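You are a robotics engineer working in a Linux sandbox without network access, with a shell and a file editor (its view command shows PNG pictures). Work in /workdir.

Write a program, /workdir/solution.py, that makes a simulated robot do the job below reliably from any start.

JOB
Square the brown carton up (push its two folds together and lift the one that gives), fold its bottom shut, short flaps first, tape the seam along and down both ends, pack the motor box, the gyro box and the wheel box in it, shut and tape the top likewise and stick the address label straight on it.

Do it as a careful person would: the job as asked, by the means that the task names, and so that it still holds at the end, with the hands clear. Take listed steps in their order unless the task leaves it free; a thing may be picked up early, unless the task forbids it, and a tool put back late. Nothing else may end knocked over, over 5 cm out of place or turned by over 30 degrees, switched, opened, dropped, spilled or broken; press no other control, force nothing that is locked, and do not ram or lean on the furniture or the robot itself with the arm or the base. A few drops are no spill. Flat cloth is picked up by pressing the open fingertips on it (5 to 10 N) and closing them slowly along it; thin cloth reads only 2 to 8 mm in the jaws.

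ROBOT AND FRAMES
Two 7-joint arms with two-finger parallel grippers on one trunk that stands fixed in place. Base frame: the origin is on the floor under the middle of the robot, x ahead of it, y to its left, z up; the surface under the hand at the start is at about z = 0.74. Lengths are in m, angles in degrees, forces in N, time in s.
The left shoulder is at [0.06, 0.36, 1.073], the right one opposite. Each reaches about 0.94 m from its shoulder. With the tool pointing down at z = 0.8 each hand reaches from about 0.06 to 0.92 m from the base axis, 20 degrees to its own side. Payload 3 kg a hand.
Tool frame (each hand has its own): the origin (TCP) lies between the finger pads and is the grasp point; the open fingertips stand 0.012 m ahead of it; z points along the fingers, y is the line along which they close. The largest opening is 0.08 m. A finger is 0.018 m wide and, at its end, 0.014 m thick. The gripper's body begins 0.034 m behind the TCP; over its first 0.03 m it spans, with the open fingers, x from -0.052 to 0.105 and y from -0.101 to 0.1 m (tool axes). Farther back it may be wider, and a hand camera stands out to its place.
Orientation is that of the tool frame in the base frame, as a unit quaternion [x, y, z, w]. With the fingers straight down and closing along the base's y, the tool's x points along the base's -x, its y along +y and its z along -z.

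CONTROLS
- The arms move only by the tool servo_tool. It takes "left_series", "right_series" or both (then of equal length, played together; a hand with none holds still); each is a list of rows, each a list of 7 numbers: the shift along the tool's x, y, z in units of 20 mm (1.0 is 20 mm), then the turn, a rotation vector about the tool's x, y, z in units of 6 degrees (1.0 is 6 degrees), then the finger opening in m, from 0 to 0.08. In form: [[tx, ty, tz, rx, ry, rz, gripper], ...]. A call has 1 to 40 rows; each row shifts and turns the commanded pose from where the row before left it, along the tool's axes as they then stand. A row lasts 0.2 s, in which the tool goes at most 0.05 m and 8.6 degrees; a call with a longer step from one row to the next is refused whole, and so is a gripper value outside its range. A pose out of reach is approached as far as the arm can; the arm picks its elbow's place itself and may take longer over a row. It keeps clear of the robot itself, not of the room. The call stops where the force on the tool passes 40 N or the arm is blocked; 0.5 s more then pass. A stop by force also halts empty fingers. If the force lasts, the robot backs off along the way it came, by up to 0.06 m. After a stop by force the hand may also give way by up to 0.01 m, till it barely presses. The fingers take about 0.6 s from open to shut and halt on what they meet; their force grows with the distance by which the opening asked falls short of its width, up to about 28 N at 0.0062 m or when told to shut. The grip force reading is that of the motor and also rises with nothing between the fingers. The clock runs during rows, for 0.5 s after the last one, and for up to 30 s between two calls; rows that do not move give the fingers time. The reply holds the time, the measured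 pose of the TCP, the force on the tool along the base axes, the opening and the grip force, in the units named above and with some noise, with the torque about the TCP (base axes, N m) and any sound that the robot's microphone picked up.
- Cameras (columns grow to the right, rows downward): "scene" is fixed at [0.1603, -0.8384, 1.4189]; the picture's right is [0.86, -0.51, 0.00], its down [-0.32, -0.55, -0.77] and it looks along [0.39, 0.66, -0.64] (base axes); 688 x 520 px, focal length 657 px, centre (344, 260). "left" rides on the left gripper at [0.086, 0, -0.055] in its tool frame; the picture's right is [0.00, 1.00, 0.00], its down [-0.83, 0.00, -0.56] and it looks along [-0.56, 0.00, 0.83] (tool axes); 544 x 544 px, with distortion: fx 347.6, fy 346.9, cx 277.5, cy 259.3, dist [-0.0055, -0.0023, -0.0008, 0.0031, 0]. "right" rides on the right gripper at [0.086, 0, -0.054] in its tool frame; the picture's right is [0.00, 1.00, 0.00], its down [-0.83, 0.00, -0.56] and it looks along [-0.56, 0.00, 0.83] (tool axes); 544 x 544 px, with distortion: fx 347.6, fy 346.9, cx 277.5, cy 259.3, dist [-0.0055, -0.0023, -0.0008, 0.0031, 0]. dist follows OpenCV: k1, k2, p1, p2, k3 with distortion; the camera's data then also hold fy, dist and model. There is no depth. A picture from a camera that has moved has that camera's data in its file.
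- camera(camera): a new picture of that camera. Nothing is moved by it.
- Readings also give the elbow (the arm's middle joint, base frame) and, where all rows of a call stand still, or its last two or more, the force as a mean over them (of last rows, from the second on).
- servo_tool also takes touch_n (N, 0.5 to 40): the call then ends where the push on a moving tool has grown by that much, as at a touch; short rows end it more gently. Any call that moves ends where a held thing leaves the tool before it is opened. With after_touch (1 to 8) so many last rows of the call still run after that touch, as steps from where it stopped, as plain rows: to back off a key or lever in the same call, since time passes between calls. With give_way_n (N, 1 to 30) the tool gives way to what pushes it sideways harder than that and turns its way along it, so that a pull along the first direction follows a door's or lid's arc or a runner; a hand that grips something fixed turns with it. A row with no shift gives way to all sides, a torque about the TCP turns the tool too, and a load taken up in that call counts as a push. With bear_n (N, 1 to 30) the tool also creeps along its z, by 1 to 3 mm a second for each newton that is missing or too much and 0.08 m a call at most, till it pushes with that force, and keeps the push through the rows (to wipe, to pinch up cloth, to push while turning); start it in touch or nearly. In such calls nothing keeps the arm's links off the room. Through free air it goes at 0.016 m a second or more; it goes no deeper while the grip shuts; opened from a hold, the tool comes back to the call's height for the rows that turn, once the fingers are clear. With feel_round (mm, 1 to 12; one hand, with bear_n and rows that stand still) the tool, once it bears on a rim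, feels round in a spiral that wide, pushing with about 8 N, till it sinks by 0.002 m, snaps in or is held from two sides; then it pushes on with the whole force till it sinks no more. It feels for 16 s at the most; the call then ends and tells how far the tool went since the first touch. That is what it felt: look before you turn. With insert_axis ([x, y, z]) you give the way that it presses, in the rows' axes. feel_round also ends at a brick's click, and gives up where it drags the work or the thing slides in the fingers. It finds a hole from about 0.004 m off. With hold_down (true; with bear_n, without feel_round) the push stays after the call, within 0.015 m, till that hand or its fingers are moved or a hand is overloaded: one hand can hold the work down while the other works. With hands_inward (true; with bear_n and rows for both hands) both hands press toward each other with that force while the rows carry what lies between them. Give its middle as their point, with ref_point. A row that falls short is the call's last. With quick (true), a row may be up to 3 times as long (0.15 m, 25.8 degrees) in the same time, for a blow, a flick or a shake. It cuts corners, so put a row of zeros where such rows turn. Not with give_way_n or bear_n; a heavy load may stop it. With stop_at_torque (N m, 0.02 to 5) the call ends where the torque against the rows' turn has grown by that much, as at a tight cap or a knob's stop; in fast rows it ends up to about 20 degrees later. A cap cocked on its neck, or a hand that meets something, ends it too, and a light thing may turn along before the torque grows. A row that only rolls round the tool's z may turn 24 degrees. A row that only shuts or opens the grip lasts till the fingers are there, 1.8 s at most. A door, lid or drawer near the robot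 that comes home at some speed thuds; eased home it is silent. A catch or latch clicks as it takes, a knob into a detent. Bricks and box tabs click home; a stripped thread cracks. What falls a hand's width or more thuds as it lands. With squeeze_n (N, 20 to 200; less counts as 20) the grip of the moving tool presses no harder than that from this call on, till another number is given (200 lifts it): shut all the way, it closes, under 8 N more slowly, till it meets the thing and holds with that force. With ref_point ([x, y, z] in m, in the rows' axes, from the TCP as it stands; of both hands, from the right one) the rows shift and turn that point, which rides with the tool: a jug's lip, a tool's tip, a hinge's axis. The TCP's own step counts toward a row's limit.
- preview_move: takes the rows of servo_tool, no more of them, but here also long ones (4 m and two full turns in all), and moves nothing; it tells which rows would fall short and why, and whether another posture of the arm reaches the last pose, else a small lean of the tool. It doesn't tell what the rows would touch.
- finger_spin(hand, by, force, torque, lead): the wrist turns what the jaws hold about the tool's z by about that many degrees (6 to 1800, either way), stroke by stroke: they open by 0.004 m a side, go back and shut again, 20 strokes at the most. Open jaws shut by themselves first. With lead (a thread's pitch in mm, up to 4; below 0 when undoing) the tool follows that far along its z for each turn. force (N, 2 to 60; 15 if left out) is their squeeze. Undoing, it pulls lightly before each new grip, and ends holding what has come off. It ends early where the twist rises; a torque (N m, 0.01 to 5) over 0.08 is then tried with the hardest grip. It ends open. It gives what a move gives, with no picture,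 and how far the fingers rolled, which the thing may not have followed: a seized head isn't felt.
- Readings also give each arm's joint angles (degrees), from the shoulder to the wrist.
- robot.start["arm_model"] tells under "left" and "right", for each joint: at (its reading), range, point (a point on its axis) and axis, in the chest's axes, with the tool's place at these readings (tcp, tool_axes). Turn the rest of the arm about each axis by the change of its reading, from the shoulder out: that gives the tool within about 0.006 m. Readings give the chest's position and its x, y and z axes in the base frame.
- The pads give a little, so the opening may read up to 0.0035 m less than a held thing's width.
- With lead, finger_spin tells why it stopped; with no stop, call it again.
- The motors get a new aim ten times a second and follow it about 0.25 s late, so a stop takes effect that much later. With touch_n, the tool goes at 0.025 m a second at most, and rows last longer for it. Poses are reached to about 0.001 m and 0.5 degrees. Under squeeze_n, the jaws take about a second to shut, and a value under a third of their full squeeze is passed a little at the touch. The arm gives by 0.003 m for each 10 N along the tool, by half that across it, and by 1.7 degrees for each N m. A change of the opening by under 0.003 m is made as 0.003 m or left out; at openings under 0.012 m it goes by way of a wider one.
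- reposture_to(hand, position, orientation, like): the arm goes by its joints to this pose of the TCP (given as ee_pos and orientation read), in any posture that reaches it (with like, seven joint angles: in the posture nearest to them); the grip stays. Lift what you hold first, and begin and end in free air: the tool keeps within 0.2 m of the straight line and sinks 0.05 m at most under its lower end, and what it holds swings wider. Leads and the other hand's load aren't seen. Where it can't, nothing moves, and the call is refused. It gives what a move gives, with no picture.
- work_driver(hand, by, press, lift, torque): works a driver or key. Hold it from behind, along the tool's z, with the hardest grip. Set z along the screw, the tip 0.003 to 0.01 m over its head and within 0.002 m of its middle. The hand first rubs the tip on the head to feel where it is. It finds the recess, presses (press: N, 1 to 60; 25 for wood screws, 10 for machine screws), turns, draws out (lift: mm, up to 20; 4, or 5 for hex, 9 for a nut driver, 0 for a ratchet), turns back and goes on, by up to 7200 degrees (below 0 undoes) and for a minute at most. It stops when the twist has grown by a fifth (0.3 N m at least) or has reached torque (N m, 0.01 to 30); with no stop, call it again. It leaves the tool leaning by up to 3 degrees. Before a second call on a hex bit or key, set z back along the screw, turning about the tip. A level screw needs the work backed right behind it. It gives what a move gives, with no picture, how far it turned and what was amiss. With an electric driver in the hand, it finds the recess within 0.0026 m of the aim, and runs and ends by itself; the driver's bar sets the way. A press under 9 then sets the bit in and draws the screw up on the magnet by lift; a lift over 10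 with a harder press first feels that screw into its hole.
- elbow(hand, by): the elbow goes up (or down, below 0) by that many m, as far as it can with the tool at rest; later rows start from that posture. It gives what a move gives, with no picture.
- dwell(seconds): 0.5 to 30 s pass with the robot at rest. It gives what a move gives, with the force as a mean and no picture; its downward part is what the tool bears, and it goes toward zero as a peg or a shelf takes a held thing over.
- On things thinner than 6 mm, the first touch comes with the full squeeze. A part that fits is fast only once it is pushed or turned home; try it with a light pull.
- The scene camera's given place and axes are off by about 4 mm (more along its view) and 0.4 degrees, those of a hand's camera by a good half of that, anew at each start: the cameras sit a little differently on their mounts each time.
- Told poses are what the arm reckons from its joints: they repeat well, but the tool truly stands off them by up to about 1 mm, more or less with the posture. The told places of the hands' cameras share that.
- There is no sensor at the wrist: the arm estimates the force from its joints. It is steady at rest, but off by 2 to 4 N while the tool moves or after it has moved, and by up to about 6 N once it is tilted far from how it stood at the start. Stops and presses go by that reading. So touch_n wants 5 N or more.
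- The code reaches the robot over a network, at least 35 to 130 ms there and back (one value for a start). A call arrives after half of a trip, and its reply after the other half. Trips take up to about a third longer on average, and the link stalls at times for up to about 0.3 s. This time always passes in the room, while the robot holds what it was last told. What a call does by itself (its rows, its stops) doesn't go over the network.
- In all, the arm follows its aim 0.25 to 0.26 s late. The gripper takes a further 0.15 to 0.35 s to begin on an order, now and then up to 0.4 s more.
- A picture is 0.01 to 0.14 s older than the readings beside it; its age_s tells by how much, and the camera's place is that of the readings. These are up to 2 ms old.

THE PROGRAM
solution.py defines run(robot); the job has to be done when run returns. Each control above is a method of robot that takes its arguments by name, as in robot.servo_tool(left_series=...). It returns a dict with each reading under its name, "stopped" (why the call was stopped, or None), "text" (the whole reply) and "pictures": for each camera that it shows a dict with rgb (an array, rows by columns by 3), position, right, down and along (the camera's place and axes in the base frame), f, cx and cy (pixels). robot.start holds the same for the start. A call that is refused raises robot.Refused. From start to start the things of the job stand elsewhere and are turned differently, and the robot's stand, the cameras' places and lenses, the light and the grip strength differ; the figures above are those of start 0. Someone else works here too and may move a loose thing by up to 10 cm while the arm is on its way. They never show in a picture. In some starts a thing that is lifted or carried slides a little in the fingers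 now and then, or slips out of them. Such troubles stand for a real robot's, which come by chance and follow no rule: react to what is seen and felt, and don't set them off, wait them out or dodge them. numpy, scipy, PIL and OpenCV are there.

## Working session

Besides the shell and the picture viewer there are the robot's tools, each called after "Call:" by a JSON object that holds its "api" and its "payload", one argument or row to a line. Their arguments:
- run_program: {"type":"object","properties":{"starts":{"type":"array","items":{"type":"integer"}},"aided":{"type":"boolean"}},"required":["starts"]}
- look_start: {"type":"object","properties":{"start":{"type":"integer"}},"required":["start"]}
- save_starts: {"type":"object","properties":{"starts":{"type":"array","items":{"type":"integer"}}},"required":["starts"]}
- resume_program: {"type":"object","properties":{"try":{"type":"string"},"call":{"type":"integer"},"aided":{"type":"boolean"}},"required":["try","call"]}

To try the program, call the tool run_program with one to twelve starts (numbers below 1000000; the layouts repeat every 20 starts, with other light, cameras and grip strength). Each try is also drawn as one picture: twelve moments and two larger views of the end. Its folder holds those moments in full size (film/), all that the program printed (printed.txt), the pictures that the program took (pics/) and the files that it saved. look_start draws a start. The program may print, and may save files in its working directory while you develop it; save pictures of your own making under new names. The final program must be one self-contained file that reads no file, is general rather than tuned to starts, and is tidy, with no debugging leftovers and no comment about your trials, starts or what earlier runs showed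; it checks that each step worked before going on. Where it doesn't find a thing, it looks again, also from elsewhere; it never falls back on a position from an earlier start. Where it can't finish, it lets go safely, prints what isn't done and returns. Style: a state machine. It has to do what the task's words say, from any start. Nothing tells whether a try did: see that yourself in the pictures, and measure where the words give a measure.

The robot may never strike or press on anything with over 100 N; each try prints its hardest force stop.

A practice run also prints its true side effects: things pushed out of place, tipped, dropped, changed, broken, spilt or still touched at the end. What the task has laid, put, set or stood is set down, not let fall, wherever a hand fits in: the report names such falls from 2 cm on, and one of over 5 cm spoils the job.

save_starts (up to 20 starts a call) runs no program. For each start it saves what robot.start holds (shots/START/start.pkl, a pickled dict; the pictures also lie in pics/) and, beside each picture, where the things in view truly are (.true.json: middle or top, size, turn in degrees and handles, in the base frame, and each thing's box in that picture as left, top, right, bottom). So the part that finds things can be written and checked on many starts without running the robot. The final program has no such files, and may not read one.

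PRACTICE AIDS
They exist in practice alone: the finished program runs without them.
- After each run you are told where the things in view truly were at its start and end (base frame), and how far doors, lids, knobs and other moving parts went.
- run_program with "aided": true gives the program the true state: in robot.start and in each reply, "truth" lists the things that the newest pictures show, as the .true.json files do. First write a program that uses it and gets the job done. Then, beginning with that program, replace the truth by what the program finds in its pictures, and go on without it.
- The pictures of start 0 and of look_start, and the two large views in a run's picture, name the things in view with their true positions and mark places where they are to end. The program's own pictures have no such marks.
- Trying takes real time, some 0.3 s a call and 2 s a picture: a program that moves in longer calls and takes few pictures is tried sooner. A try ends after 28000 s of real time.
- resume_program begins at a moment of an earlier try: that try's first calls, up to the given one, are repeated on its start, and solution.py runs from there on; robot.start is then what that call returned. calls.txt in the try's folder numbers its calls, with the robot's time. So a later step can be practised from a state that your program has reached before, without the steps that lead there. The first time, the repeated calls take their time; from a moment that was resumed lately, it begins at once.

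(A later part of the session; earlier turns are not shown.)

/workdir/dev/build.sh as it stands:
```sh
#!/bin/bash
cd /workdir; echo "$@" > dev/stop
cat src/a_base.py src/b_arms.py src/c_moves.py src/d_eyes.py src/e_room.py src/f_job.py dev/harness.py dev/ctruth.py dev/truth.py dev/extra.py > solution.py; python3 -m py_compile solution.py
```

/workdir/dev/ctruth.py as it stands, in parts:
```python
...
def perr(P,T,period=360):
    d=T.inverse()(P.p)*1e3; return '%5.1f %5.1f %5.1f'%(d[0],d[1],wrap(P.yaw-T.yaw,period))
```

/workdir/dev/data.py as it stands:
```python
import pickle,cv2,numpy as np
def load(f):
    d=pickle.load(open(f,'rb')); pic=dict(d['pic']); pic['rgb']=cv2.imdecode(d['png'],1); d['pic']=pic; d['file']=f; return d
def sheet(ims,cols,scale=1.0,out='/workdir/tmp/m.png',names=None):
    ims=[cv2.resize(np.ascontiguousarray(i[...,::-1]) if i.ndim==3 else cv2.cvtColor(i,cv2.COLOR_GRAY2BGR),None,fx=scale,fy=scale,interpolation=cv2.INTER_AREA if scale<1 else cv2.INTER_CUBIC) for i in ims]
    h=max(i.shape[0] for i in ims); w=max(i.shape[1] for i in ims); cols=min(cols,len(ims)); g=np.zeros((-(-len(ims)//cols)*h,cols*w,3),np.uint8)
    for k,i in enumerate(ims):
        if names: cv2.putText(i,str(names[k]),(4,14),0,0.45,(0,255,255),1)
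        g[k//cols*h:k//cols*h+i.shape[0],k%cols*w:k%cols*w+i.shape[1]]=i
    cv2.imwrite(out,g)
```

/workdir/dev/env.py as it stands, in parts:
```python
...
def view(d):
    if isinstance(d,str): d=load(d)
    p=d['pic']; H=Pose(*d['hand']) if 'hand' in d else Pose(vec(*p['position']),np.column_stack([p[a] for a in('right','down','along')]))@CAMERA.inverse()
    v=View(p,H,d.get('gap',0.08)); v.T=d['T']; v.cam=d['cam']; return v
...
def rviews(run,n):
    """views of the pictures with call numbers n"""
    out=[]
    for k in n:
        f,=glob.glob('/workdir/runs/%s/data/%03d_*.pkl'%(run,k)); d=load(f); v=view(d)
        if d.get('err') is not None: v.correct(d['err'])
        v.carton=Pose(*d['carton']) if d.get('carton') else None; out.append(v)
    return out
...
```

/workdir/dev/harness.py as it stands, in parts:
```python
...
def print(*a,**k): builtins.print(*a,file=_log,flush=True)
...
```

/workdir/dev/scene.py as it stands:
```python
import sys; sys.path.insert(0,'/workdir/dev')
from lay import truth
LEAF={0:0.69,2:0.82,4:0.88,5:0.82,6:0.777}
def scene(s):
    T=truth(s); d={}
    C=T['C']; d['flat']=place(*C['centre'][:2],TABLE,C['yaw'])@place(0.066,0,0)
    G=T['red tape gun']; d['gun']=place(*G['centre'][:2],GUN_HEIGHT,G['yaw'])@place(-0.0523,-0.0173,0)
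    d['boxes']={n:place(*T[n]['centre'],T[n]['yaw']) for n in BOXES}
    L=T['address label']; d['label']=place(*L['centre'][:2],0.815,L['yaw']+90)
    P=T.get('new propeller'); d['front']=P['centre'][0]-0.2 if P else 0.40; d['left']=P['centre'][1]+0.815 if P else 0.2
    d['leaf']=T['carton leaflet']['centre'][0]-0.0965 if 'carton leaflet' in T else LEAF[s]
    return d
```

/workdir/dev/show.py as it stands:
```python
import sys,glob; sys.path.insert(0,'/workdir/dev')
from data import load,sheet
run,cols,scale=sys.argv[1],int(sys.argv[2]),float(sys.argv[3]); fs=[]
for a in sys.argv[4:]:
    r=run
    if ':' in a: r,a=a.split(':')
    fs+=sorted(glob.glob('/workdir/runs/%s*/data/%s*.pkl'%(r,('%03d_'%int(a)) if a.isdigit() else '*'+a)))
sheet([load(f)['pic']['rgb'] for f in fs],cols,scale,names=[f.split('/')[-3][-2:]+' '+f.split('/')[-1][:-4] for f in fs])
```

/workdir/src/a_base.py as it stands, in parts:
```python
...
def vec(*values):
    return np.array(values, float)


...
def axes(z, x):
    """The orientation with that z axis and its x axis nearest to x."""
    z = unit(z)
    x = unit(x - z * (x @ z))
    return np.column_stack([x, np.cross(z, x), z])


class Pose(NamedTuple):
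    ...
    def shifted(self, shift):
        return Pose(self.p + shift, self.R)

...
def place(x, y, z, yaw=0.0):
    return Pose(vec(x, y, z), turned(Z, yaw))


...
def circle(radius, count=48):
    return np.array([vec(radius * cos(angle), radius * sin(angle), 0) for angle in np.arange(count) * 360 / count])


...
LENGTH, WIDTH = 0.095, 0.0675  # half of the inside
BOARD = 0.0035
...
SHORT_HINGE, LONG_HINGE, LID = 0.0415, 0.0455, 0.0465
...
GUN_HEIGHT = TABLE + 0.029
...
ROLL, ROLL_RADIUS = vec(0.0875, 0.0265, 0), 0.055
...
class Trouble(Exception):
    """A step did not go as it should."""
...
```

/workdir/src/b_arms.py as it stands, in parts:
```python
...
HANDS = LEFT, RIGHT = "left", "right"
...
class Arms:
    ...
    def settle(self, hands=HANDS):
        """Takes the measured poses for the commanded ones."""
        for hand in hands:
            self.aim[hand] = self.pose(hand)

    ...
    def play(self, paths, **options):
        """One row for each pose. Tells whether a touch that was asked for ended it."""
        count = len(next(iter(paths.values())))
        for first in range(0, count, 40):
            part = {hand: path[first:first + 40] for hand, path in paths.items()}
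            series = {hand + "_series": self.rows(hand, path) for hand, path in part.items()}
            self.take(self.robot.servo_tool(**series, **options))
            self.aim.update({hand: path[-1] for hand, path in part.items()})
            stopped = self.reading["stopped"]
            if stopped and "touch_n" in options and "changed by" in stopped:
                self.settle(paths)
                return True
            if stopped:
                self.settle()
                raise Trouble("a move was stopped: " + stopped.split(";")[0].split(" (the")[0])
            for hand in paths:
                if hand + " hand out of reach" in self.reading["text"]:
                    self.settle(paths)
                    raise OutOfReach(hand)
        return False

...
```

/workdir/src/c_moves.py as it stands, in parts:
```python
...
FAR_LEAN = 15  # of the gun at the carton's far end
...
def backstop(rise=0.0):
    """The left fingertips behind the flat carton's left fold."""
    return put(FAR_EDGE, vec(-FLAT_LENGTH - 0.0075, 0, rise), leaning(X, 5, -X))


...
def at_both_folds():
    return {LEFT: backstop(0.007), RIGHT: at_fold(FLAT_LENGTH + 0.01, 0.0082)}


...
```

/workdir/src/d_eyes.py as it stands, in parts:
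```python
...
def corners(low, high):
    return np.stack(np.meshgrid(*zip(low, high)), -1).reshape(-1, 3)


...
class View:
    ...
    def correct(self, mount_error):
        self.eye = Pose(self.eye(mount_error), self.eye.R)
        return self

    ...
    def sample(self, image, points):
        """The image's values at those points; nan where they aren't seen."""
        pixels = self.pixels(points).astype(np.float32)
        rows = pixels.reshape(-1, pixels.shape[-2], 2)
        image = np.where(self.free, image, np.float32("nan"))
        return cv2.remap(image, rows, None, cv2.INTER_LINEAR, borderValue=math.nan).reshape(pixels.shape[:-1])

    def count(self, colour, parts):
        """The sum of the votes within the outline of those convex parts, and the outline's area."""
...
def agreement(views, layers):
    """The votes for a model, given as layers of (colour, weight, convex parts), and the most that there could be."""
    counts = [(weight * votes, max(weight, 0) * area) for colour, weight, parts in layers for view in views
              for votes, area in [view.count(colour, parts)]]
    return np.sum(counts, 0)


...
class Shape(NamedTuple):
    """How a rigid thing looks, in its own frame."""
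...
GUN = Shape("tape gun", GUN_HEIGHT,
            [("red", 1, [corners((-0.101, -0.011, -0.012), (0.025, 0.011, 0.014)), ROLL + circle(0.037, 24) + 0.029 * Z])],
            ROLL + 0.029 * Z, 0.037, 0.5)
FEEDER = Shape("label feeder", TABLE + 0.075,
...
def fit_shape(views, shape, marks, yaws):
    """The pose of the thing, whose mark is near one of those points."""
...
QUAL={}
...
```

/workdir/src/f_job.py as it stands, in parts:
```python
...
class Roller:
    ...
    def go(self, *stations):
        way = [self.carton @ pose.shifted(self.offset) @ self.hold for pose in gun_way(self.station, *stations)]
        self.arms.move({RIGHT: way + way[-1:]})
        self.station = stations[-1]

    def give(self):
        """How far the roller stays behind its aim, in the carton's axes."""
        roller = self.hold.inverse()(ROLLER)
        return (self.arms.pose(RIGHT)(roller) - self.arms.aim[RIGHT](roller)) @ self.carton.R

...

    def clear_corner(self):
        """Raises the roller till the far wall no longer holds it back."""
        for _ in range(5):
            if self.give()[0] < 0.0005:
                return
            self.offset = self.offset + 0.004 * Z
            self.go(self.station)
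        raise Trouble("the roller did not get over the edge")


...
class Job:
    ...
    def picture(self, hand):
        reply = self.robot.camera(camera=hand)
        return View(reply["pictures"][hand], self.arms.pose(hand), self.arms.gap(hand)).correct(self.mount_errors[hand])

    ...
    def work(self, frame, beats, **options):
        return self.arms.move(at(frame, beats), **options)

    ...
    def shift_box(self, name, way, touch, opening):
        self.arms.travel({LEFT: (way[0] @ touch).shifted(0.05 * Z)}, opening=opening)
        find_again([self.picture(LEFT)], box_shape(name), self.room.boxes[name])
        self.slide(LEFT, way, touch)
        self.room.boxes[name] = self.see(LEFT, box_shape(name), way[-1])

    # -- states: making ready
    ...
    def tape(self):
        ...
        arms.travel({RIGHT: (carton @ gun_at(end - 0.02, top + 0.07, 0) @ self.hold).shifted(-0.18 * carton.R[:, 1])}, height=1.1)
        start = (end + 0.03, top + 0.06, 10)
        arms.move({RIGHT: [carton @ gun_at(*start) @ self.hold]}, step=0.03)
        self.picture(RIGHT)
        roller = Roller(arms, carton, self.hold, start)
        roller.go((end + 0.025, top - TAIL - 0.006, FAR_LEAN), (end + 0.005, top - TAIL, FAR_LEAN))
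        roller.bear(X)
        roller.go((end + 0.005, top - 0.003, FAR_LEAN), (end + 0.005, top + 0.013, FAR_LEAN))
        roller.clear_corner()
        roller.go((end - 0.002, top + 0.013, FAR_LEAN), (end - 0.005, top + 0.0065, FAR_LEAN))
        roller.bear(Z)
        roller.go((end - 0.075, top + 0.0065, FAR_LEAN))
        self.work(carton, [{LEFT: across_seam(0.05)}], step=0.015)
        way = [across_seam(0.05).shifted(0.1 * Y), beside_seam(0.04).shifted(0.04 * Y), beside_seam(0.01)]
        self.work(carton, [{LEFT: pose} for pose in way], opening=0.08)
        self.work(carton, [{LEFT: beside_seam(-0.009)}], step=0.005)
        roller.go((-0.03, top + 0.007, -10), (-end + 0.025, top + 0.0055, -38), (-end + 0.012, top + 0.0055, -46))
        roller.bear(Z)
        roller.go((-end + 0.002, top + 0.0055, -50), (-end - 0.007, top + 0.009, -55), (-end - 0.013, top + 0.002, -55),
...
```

View /workdir/tmp/m.png

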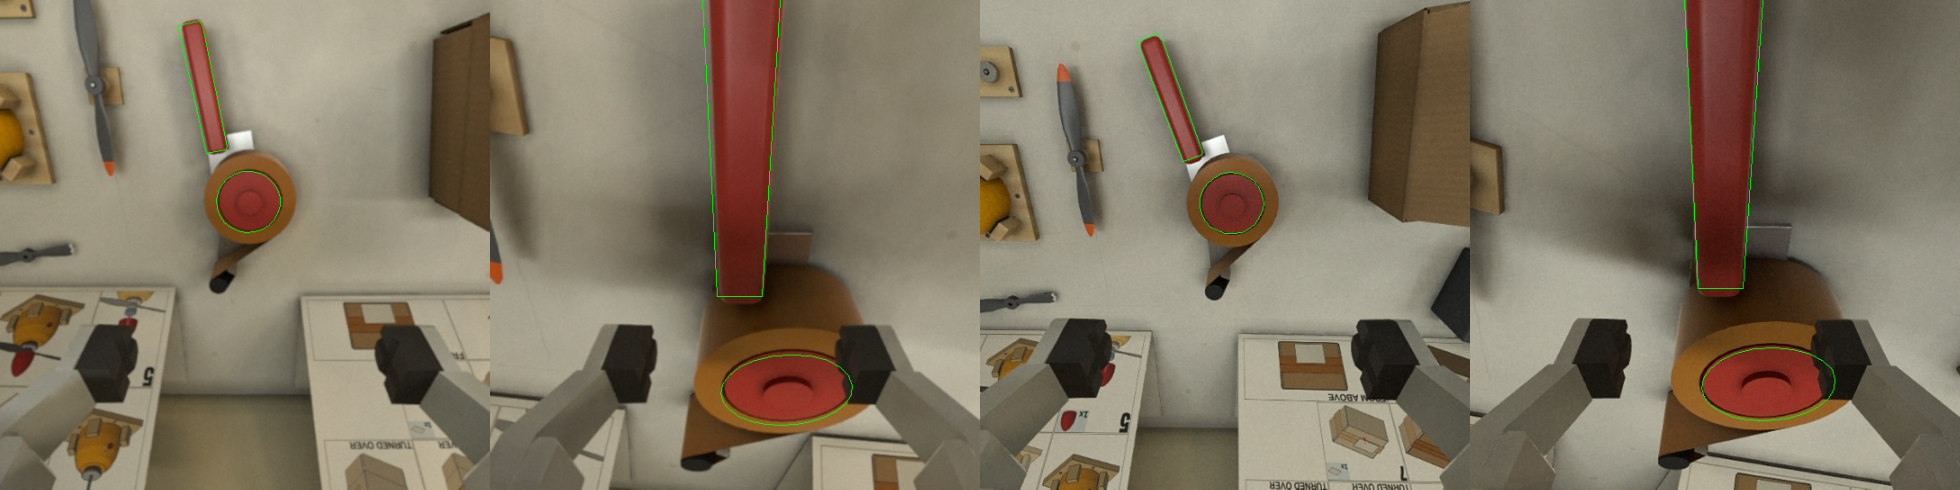

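```bash
cd /workdir && cat > tmp/g.py <<'E'
exec(open('/workdir/dev/env.py').read())
V=[]
for f in sorted(glob.glob('/workdir/runs/0[56]*/data/*take_gun_right.pkl')):
    d=load(f); v=view(d).correct(d['err'])
    t=v.T.get('red tape gun')
    if t: v.Q=place(*t['centre'][:2],GUN_HEIGHT,t['yaw'])@place(-0.0523,-0.0173,0); V.append(v)
def shape(x1,z,r,x0=-0.101,rx=0,ry=0):
    return Shape("tape gun", GUN_HEIGHT,[("red", 1, [corners((x0, -0.011, -0.012), (x1, 0.011, 0.014)), ROLL+vec(rx,ry,0) + circle(r, 24) + z * Z])],ROLL + z * Z, 0.037, 0.5)
def loss(p):
    S=shape(*p); return -sum(agreement([v],[('red',1,[v.Q(q) for q in S.layers[0][2]])])[0] for v in V)
p0=vec(0.03,0.027,0.037,-0.101,0,0)
r=minimize(loss,p0,method='Nelder-Mead',options=dict(initial_simplex=p0+np.vstack([np.zeros(6),0.002*np.eye(6)]),maxfev=300)); print(r.x*1e3)
for p in (r.x,(0.031,0.0265,0.037)):
  S=shape(*p); print(p)
  for v in V:
    P=fit_shape([v],S,[v.Q(S.mark)+vec(0.003,0.002,0)],[v.Q.yaw+2]); print('  %.2f'%v.eye.p[2],perr(P,v.Q),'%.2f'%QUAL['tape gun'],end=' |')
  print()
E
OMP_NUM_THREADS=1 python3 tmp/g.py
```

```text
[ 29.937  26.101  36.815 -99.421   0.759  -0.262]
[ 0.03   0.026  0.037 -0.099  0.001 -0.   ]
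  1.15   0.7  -1.2   0.4 0.94 |  0.90   0.2   0.1   0.1 0.89 |  1.15   0.1  -0.8   0.3 0.92 |  0.90   2.2   0.1  -0.0 0.91 |  1.15   0.2  -2.0   0.4 0.93 |  0.90   0.1  -0.8   0.4 0.89 |  1.15  -0.2  -0.6   0.1 0.94 |  0.90  -0.2   0.6   0.1 0.89 |  1.15  -2.3   1.7   0.0 0.91 |  0.89  -1.1   1.0   0.0 0.90 |  1.15   0.2   0.4   0.3 0.91 |  0.89  -0.0  -0.2   0.3 0.90 |  1.15   0.0   0.7  -0.2 0.90 |  0.89  -0.2  -0.5  -0.1 0.90 |
(0.031, 0.0265, 0.037)
  1.15   1.4  -1.1  -0.1 0.92 |  0.90   0.2   0.0   0.0 0.88 |  1.15   1.0  -0.7   0.1 0.90 |  0.90   2.1   0.1  -0.1 0.90 |  1.15   1.0  -2.0   0.4 0.91 |  0.90   0.2  -0.7   0.4 0.88 |  1.15   0.6  -0.6   0.1 0.93 |  0.90  -0.0   0.7   0.1 0.88 |  1.15  -1.4   1.8  -0.1 0.88 |  0.89  -1.4   1.0   0.0 0.89 |  1.15   1.0   0.3   0.3 0.89 |  0.89  -0.1  -0.2   0.3 0.90 |  1.15   0.6   0.4  -0.1 0.89 |  0.89  -0.4  -0.4  -0.1 0.90 |
```

```bash
cd /workdir && python3 - <<'E'
import re
def sub(f,a,b,n=1):
    s=open(f).read(); assert s.count(a)>=1,(f,a); open(f,'w').write(s.replace(a,b) if n==0 else s.replace(a,b,n))
sub('src/d_eyes.py','''corners((-0.101, -0.011, -0.012), (0.025, 0.011, 0.014)), ROLL + circle(0.037, 24) + 0.029 * Z])],
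            ROLL + 0.029 * Z, 0.037, 0.5)''','''corners((-0.1, -0.011, -0.012), (0.03, 0.011, 0.014)), ROLL + circle(0.037, 24) + 0.026 * Z])],
            ROLL + 0.026 * Z, 0.037, 0.5)''')
sub('src/f_job.py','''    def clear_corner(self):
        """Raises the roller till the far wall no longer holds it back."""
        for _ in range(5):
            if self.give()[0] < 0.0005:
                return
            self.offset = self.offset + 0.004 * Z
            self.go(self.station)
        raise Trouble("the roller did not get over the edge")
''','''    def climb(self, goal):
        """Leads the roller over the far edge to that x: upward while it is held back, else onward."""
        for _ in range(14):
            if self.give()[0] > 0.003:
                self.offset = self.offset + 0.003 * Z
                self.go(self.station)
            elif self.station[0] > goal:
                self.go(self.station - 0.004 * X)
            else:
                return
        raise Trouble("the roller did not get over the edge")
''')
sub('src/f_job.py','''        roller.clear_corner()
        roller.go((end - 0.002, top + 0.013, FAR_LEAN), (end - 0.005, top + 0.0065, FAR_LEAN))
''','''        roller.climb(end - 0.009)
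        roller.go((end - 0.013, top + 0.0065, FAR_LEAN))
''')
sub('src/f_job.py','''        self.picture(LEFT)
        self.work(flat, [at_both_folds()], step=0.02)
        self.work(flat, [{LEFT: backstop(-0.007)}], step=0.002, touch_n=6)
''','''        self.picture(LEFT); self.picture(RIGHT)
        self.work(flat.shifted(0.008 * Z), [at_both_folds()], step=0.02)
        self.work(flat, [at_both_folds()], step=0.003)
        self.work(flat, [{LEFT: backstop(-0.007)}], step=0.0015, touch_n=6)
''')
sub('src/b_arms.py','''            if stopped and "touch_n" in options and "changed by" in stopped:
                self.settle(paths)
                return True
            if stopped:
                self.settle()
                raise''','''            if stopped:
                touched = "touch_n" in options and "changed by" in stopped
                self.settle(paths if touched else HANDS)
                if touched or "touch_n" in options and "passed its limit" in stopped:
                    return True
                raise''')
E
cat > dev/extra.py <<'E'
import os
_f=find_again
def find_again(views,shape,pose):
    P=_f(views,shape,pose)
    if shape is GUN: P=P@place(float(open('/workdir/dev/bias').read()),0,0)
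    return P
E
echo -0.008 > dev/bias; bash dev/build.sh turn_over
```

```text
(no output)
```

Call:
{"api": "resume_program", "payload": {
  "try": "062_start41",
  "call": 126,
  "aided": true
}}

```text
start 41: the program ran to its end; ended at 380 s after 50 calls; force stops 0; side effects: none; picture: runs/064_start41/film.png
truly, at the start (base frame, m): brown carton middle [0.47, -0.267, 0.742], turned -1.0 degrees; motor box middle [0.328, -0.058, 0.758], turned 0.0 degrees; brown carton inside top [0.469, -0.306, 0.811], turned -1.0 degrees; gyro box middle [0.294, 0.057, 0.753], turned -123.0 degrees; wheel box middle [0.472, -0.012, 0.755], turned -122.0 degrees; address label middle [0.593, -0.069, 0.815], turned -91.0 degrees; label feeder middle [0.631, -0.069, 0.777], turned -91.0 degrees; brown carton left bottom flap middle [0.441, -0.342, 0.748], turned to 0.0 degrees (shut 90.0, open 0.0); brown carton left wall middle [0.442, -0.267, 0.748], turned to 2.0 degrees (shut 90.0, open 0.0); brown carton front bottom flap middle [0.468, -0.346, 0.742], turned to 0.0 degrees (shut 90.0, open 0.0); brown carton back top flap middle [0.606, -0.19, 0.75], turned to 0.0 degrees (shut 90.0, open 0.0); brown carton front top flap middle [0.471, -0.188, 0.742], turned to 0.0 degrees (shut 90.0, open 0.0); brown carton left top flap middle [0.443, -0.192, 0.748], turned to 0.0 degrees (shut 90.0, open 0.0); brown carton back bottom flap middle [0.603, -0.349, 0.75], turned to 0.0 degrees (shut 90.0, open 0.0); brown carton back wall middle [0.605, -0.27, 0.75], turned to 178.0 degrees (shut 90.0, open 0.0); red tape gun middle [0.541, -0.554, 0.769], turned 10.0 degrees
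truly, at the end (base frame, m): brown carton middle [0.475, -0.178, 0.853], turned -169.0 degrees; motor box middle [0.328, -0.058, 0.758], turned 0.0 degrees; brown carton inside top [0.488, -0.246, 0.892], turned -169.0 degrees; gyro box middle [0.294, 0.057, 0.753], turned -123.0 degrees; wheel box middle [0.472, -0.003, 0.755], turned -87.0 degrees; address label middle [0.593, -0.069, 0.815], turned -91.0 degrees; brown carton left bottom flap middle [0.546, -0.233, 0.893], turned to 91.0 degrees (shut 90.0, open 0.0); brown carton right bottom flap middle [0.423, -0.259, 0.892], turned to 93.3 degrees (shut 90.0, open 0.0); brown carton front bottom flap middle [0.481, -0.211, 0.897], turned to 90.4 degrees (shut 90.0, open 0.0); brown carton back bottom flap middle [0.488, -0.281, 0.897], turned to 90.3 degrees (shut 90.0, open 0.0); brown carton right wall middle [0.389, -0.264, 0.853], turned to 87.2 degrees (shut 90.0, open 0.0); brown carton left wall middle [0.58, -0.228, 0.853], turned to 87.2 degrees (shut 90.0, open 0.0); brown carton back wall middle [0.494, -0.315, 0.853], turned to 92.8 degrees (shut 90.0, open 0.0); label feeder middle [0.631, -0.069, 0.777], turned -91.0 degrees; brown carton right top flap middle [0.389, -0.264, 0.778], turned to 0.0 degrees (shut 90.0, open 0.0); brown carton left top flap middle [0.58, -0.228, 0.778], turned to 0.0 degrees (shut 90.0, open 0.0)
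truly, parts that move: brown carton left bottom flap turns from 90 (shut) to 0 (open) degrees: 0 at the start, 0 to 152.7 on the way, 91 at the end; brown carton left wall turns from 90 (shut) to 0 (open) degrees: 2 at the start, 2 to 132 on the way, 87.2 at the end; brown carton front bottom flap turns from 90 (shut) to 0 (open) degrees: 0 at the start, -1.2 to 90.4 on the way, 90.4 at the end; brown carton back top flap turns from 90 (shut) to 0 (open) degrees: 0 at the start, -0.1 to 2.6 on the way, 1.1 at the end; brown carton front top flap turns from 90 (shut) to 0 (open) degrees: 0 at the start, 0 to 2.3 on the way, 1.7 at the end; brown carton left top flap turns from 90 (shut) to 0 (open) degrees: 0 at the start, 0 to 0 on the way, 0 at the end; brown carton back bottom flap turns from 90 (shut) to 0 (open) degrees: 0 at the start, -1.6 to 90.5 on the way, 90.3 at the end; brown carton back wall turns from 90 (shut) to 0 (open) degrees: 178 at the start, 48 to 178 on the way, 92.8 at the end
```

```bash
cd /workdir && cut -c1-200 $(ls -d runs/* | tail -1)/log.txt; python3 dev/show.py 064 4 0.9 check_tape_left check_tape_right
```

```text
resumed /workdir/runs/062_start41/ck_126_take_gun.pkl
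   129 tape gun at 0.491 -0.579 10 err  -1.5   1.7  -0.0 q0.89
   131 tape gun at 0.492 -0.579 10 err   0.0   1.1   0.0 q0.89
== tape call 134 t=299
   roller 139 [104.  -5.  15.] give [ 7.5 -0.7 -2.5] off [0. 0. 0.] [ 5. -0. -5.] 0.0221
   SOUND 140 ['rip, rip']
   roller 140 [104.  60.  15.] give [ 2.  -0.1 -0.5] off [0. 0. 0.] [ 2. -2. -4.] 0.0221
   roller 141 [100.  60.  15.] give [ 6.1 -0.1 -0.7] off [0. 0. 0.] [ 6. -2. -1.] 0.0221
   roller 142 [100.  60.  15.] give [ 4.8  0.3 -0.9] off [0. 0. 3.] [ 4. -2. -2.] 0.0221
   roller 143 [100.  60.  15.] give [-0.1 -0.5 -0.1] off [0. 0. 6.] [ 2. -1. -4.] 0.0219
   roller 144 [96. 60. 15.] give [-0.2  0.5  0.2] off [0. 0. 6.] [ 2. -1. -3.] 0.0219
   roller 145 [92. 60. 15.] give [0.6 0.3 0.2] off [0. 0. 6.] [ 1. -1. -4.] 0.0219
   roller 146 [88. 60. 15.] give [-0.4  0.8  0.2] off [0. 0. 6.] [ 2. -2. -3.] 0.0219
   SOUND 147 ['rip']
   roller 147 [86. 53. 15.] give [-3.   0.7  5.8] off [0. 0. 6.] [ 4. -2.  9.] 0.0219
   SOUND 148 ['rip, rip']
   roller 148 [24. 53. 15.] give [-3.1  1.2  5.4] off [0. 0. 6.] [ 3. -0.  9.] 0.0219
   SOUND 152 ['rip, rip, rip']
   roller 152 [-87.  52. -46.] give [3.6 0.5 4.2] off [0. 0. 6.] [-0. -1.  4.] 0.0221
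   roller 153 [-103.   34.  -55.] give [-0.2  0.3 -0.8] off [0. 0. 6.] [-1. -0. -4.] 0.0238
   SOUND 154 ['rip']
   roller 154 [-103.   33.  -55.] give [-4.9  1.5 -4.7] off [6. 0. 6.] [-6. -1. -4.] 0.0237
   roller 155 [-103.   32.  -55.] give [-6.3  1.2 -5.9] off [7.8 0.  6. ] [-7. -1. -3.] 0.0237
   SOUND 156 ['rip']
   roller 156 [-103.   -1.  -55.] give [-5.8  2.1 -5.4] off [7.8 0.  6. ] [-7. -1. -4.] 0.0238
   SOUND 157 ['snap']
   roller 157 [-103.   -5.  -47.] give [-4.5  0.8 -2.4] off [7.8 0.  6. ] [-9. -2. -1.] 0.0238
   roller 158 [-98. 126.   0.] give [ 0.3  1.7 -0.6] off [7.8 0.  6. ] [ 0. -2. -5.] 0.0219
== put_gun_back call 160 t=350
== check_tape call 169 t=372
   172 carton at 0.484 -0.246 11 err  -0.7   0.7   0.4 flaps 90 90 90 90 (91 93 90 90) sh 87.2 q0.95
== turn_over call 176 t=380
end 176 380.4
```

View /workdir/tmp/m.png

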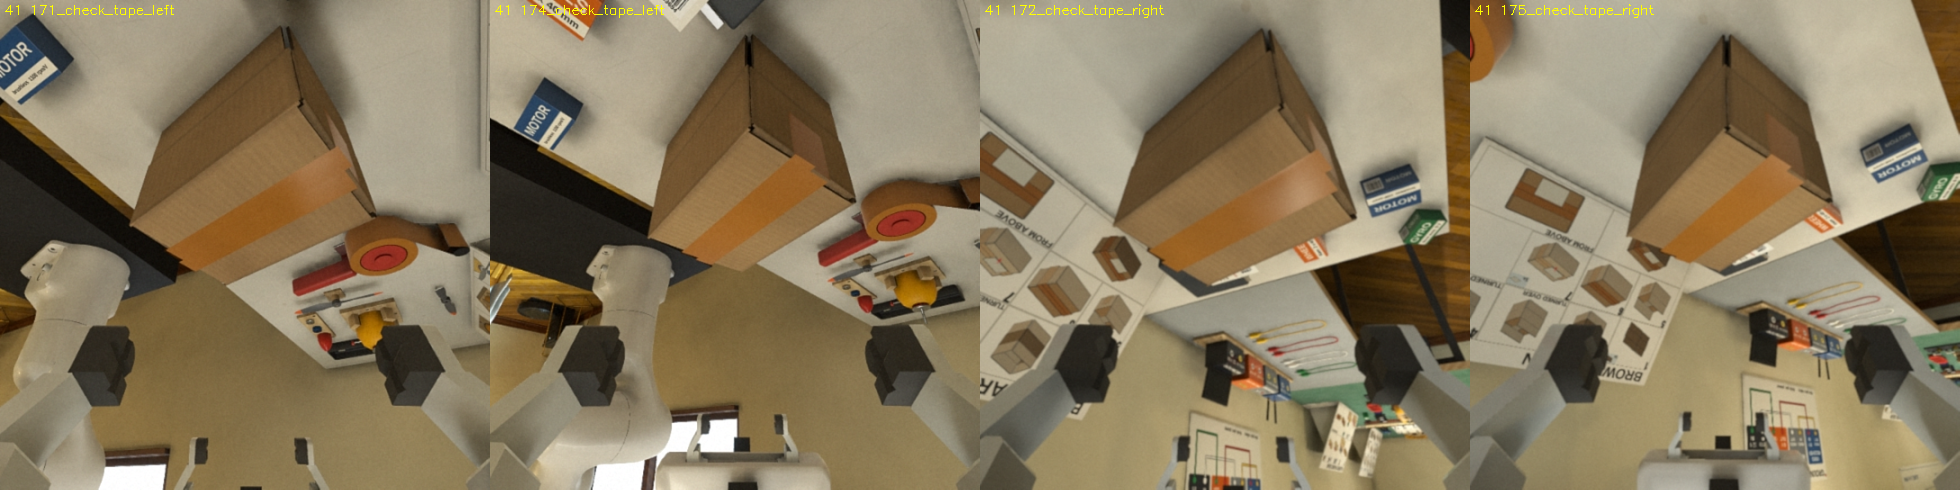

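```bash
cd /workdir && python3 dev/show.py 062_start42 4 0.7 pack_left; sed -n '/== splay/,/== fold_long/p' runs/062_start42/log.txt | cut -c1-150
```

```text
== splay call 167 t=381
   170 carton at 0.488 -0.140 6 err  -1.1   0.1   0.1 flaps -2 0 0 0 (-0 -0 0 1) sh 87.2 q0.96
   179 carton at 0.488 -0.142 7 err  -1.0  -1.7   0.8 flaps -2 0 -49 -47 (-0 -0 -48 -49) sh 87.2 q0.96
== pack call 181 t=420
   183 motor box at 0.450 0.088 33 err   3.7  -2.2  -0.2 q0.74
   185 motor box at 0.445 0.087 33 err  -1.5   0.1  -0.1 q0.95
== pack call 195 t=446
   197 gyro box at 0.458 0.209 88 err  -1.3  -2.6  -0.2 q0.75
   199 gyro box at 0.454 0.209 88 err  -1.5   0.7  -0.4 q0.95
== pack call 209 t=474
   211 wheel box at 0.646 0.141 133 err  -1.2  -1.5   1.0 q0.91
   213 wheel box at 0.645 0.140 132 err  -1.3   0.4   0.2 q0.99
   225 carton at 0.485 -0.136 7 err  -1.5  -1.8   1.3 flaps 0 0 -49 -49 (-0 -0 -49 -51) sh 87.2 q0.74
== fold_short_flaps call 226 t=508
   238 carton at 0.501 -0.134 6 err  -0.8   0.1   0.5 flaps 60 60 -49 -51 (58 61 -49 -51) sh 87.1 q0.80
== fold_long_flaps call 239 t=545
```

View /workdir/tmp/m.png

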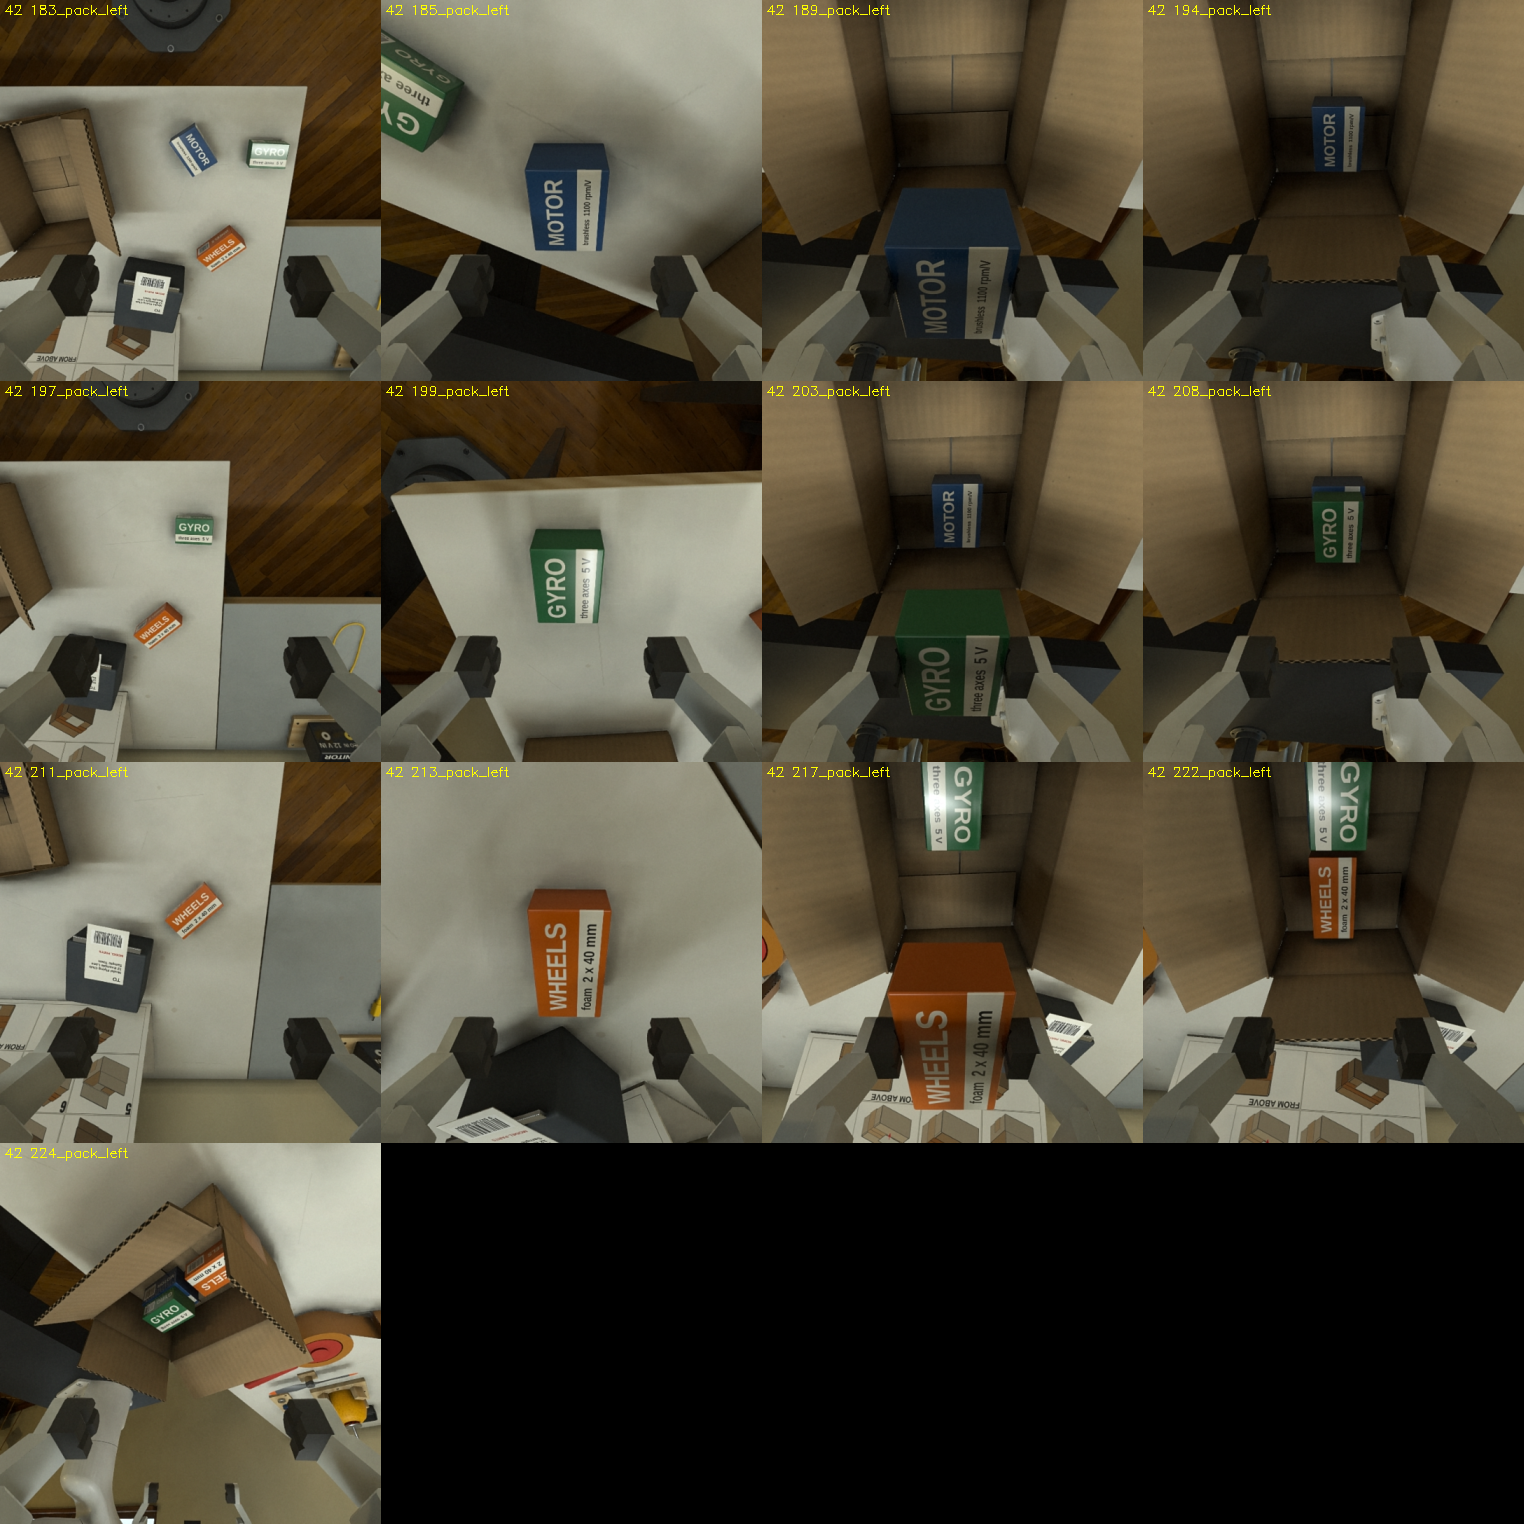

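```bash
cd /workdir && grep -ln "motor box" dev/e1*.py; grep -n -i -B1 -A12 "def pack" dev/e1[3-6].py | cut -c1-220 | head -60; cat > tmp/wb.py <<'E'
exec(open('/workdir/dev/env.py').read())
for cam in HANDS:
  s=''
  for f in sorted(glob.glob('/workdir/runs/062_start42/data/*_%s.pkl'%cam)):
    rgb=load(f)['pic']['rgb'].astype(np.float32)
    light = np.log(cv2.GaussianBlur(rgb, (0, 0), 0.8) + 8)
    red, yellow, bright = light[..., 0] - light[..., 1], light[..., 1] - light[..., 2], light[..., 1]
    pale = (np.abs(red - 0.05) < 0.14) & (np.abs(yellow - 0.1) < 0.17) & (bright > np.percentile(bright, 97) - 0.5)
    white = pale & (rgb.max(2) < 250)
    s+='%s:%.2f/%.2f/%.1f(%d) '%(f.split('/')[-1][:3],np.median(red[white]),np.median(yellow[white]),np.median(bright[white]),white.sum()/1000)
  print(cam,s)
E
python3 tmp/wb.py
```

```text
left 003:0.00/0.11/5.0(122) 006:0.00/0.11/5.0(162) 024:0.01/0.14/5.0(146) 039:-0.00/0.09/5.2(69) 052:-0.00/0.09/5.2(73) 069:-0.00/0.09/5.1(94) 080:-0.00/0.10/5.0(91) 094:-0.00/0.09/5.1(94) 106:-0.00/0.09/5.1(100) 147:-0.00/0.09/5.1(99) 150:-0.00/0.09/5.1(103) 169:-0.00/0.10/5.1(99) 178:-0.00/0.10/5.2(86) 183:0.00/0.11/5.1(114) 185:0.01/0.13/5.0(157) 189:0.03/0.18/4.7(35) 194:0.03/0.18/4.7(34) 197:-0.00/0.10/5.1(120) 199:-0.00/0.11/5.1(136) 203:0.03/0.19/4.7(35) 208:0.03/0.18/4.7(33) 211:0.00/0.11/5.1(177) 213:0.01/0.13/5.0(220) 217:0.00/0.11/5.2(55) 222:0.01/0.11/5.1(59) 224:-0.00/0.10/5.2(91) 237:-0.00/0.10/5.1(86) 251:-0.00/0.10/5.1(115) 
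right 004:0.02/0.11/5.2(133) 007:0.02/0.12/5.0(171) 013:0.02/0.12/5.1(166) 021:0.02/0.11/5.2(133) 040:0.01/0.11/5.1(102) 053:0.01/0.11/5.0(89) 070:0.02/0.11/5.1(102) 081:0.01/0.11/5.1(97) 095:0.01/0.11/5.2(102) 107:0.01/0.11/5.1(111) 111:0.02/0.11/5.1(199) 113:0.02/0.11/5.0(160) 117:0.02/0.11/5.0(134) 120:-0.00/0.10/5.0(73) 139:0.02/0.11/5.0(143) 148:0.01/0.11/5.1(113) 151:0.01/0.11/5.1(118) 170:0.01/0.11/5.1(105) 179:0.02/0.11/5.0(96) 225:0.01/0.11/5.1(99) 238:0.01/0.11/5.0(105) 252:0.02/0.11/5.1(128) 256:0.02/0.11/5.1(194) 258:0.02/0.11/5.0(159) 262:0.02/0.11/5.0(139) 265:0.02/0.12/5.1(92) 
```

```bash
cd /workdir && cat > tmp/tp.py <<'E'
exec(open('/workdir/dev/env.py').read())
import sys
def contrast(view,face,xs,img):
    ys=np.linspace(-0.056,0.056,29)
    pts=np.stack(np.meshgrid(xs,ys,[0],indexing='ij'),-1)[:,:,0]
    im=view.sample(img,face(pts))
    return np.nanmedian(im[:,np.abs(ys)<0.013],1)-np.nanmedian(im[:,np.abs(ys)>0.035],1)
for D in sorted(sum((glob.glob('/workdir/runs/%s*'%a) for a in sys.argv[1:]),[])):
    fs=sorted(glob.glob(D+'/data/*check_tape_*.pkl'))
    for k in range(0,len(fs)-3,4):
        V=rviews(D.split('/')[-1],[int(f.split('/')[-1][:3]) for f in fs[k:k+4]]); C=V[-1].carton
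        print(D[-11:],np.round(C.p,2))
        for nm,f in (('red',lambda v:v.red),('yel',lambda v:v.yellow)):
            s=' '+nm
            for v,e in ((V[2],1),(V[3],-1)):
                lid=C@place(0,0,LID); wall=C@Pose(vec(e*(LENGTH+BOARD),0,LID),axes(e*X,-Z))
                s+=' lid %s wall %s'%(np.round(100*contrast(v,lid,np.linspace(-0.085,0.085,7),f(v))).astype(int),np.round(100*contrast(v,wall,np.arange(0.01,0.075,0.01),f(v))).astype(int))
            print(s)
E
python3 tmp/tp.py 062 064
```

```text
062_start42 [ 0.51 -0.1   0.85]
 red lid [11 14 17 20 21 21 19] wall [5 3 3 3 4 3 0] lid [11 18 21 21 21 21 21] wall [13 11  8  5  5  2  0]
 yel lid [ 4 10 21 36 44 43 38] wall [-11 -14 -13 -14 -13  -7   0] lid [ 7 32 48 55 53 55 53] wall [16  1 -1 -7 -8 -4  1]
064_start41 [ 0.48 -0.25  0.85]
 red lid [19 20 21 20 20 21 20] wall [8 5 4 4 4 3 1] lid [16 19 20 21 20 20 20] wall [10  7  7  6  6  6  0]
 yel lid [26 32 39 46 49 44 37] wall [ -3 -11 -12 -12 -12 -12   3] lid [21 39 48 50 51 49 49] wall [ 2 -2 -3 -3 -4 -2  1]
```

```bash
cd /workdir && cat runs/*/log.txt runs/*/printed.txt 2>/dev/null | grep -o "stopped[^\"]*" | sed 's/[0-9.]\+/N/g' | cut -c1-230 | sort | uniq -c | sort -rn | head -20; cat runs/*/log.txt | grep SOUND | sed 's/.*SOUND [0-9]* //' | tr -d "[]'" | tr ',' '\n' | sed 's/^ //' | sort | uniq -c; ls runs/0[34]*/pics | grep -c png; grep -l -i label dev/e*.py
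```

```text
     17 stoppedNsplit(
     17 stopped: 
     14 stopped in row N (left hand): the force on the tool passed its limit at N N (the readings are from after the stop); the commanded pose is now the measured one
     12 stopped: stopped in row N (left hand): the force on the tool passed its limit at N N
      6 stopped in row N (right hand): the force on the tool passed its limit at N N (the readings are from after the stop); the commanded pose is now the measured one
      5 stopped: stopped in row N (right hand): the force on the tool passed its limit at N N
      5 stopped in row N (right hand): the force on the tool changed by as much as was asked; the commanded pose now l
      5 stopped in row N (left hand): the force on the tool changed by as much as was asked; the commanded pose now li
      2 stopped in row N (right hand): the force on the tool passed its limit at N N (the readings are from after th
      1 stopped', 'text', 'time_s', 'left_ee_pos', 'left_orientation', 'left_ft_force', 'left_ft_torque', 'left_finger_gap', 'left_finger_force', 'left_joint angles', 'left_elbow', 'right_ee_pos', 'right_orientation', 'right_ft_force', 'r
      1 stopped', 'text', 'taken', 'truth', 'pictures'])
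      1 stopped in row N (right hand): the force on the tool passed its limit at N N (the readings are from after the
      1 stopped in row N (right hand): the force on the tool changed by as much as was asked; the commanded pose now lies on the row's line, as far along as the tool got
      1 stopped in row N (left hand): the force on the tool passed its limit at N N (the readings are from after the stop) (forearm on the other arm); the commanded pose is now the measured one
     81 rip
     12 snap
402
```

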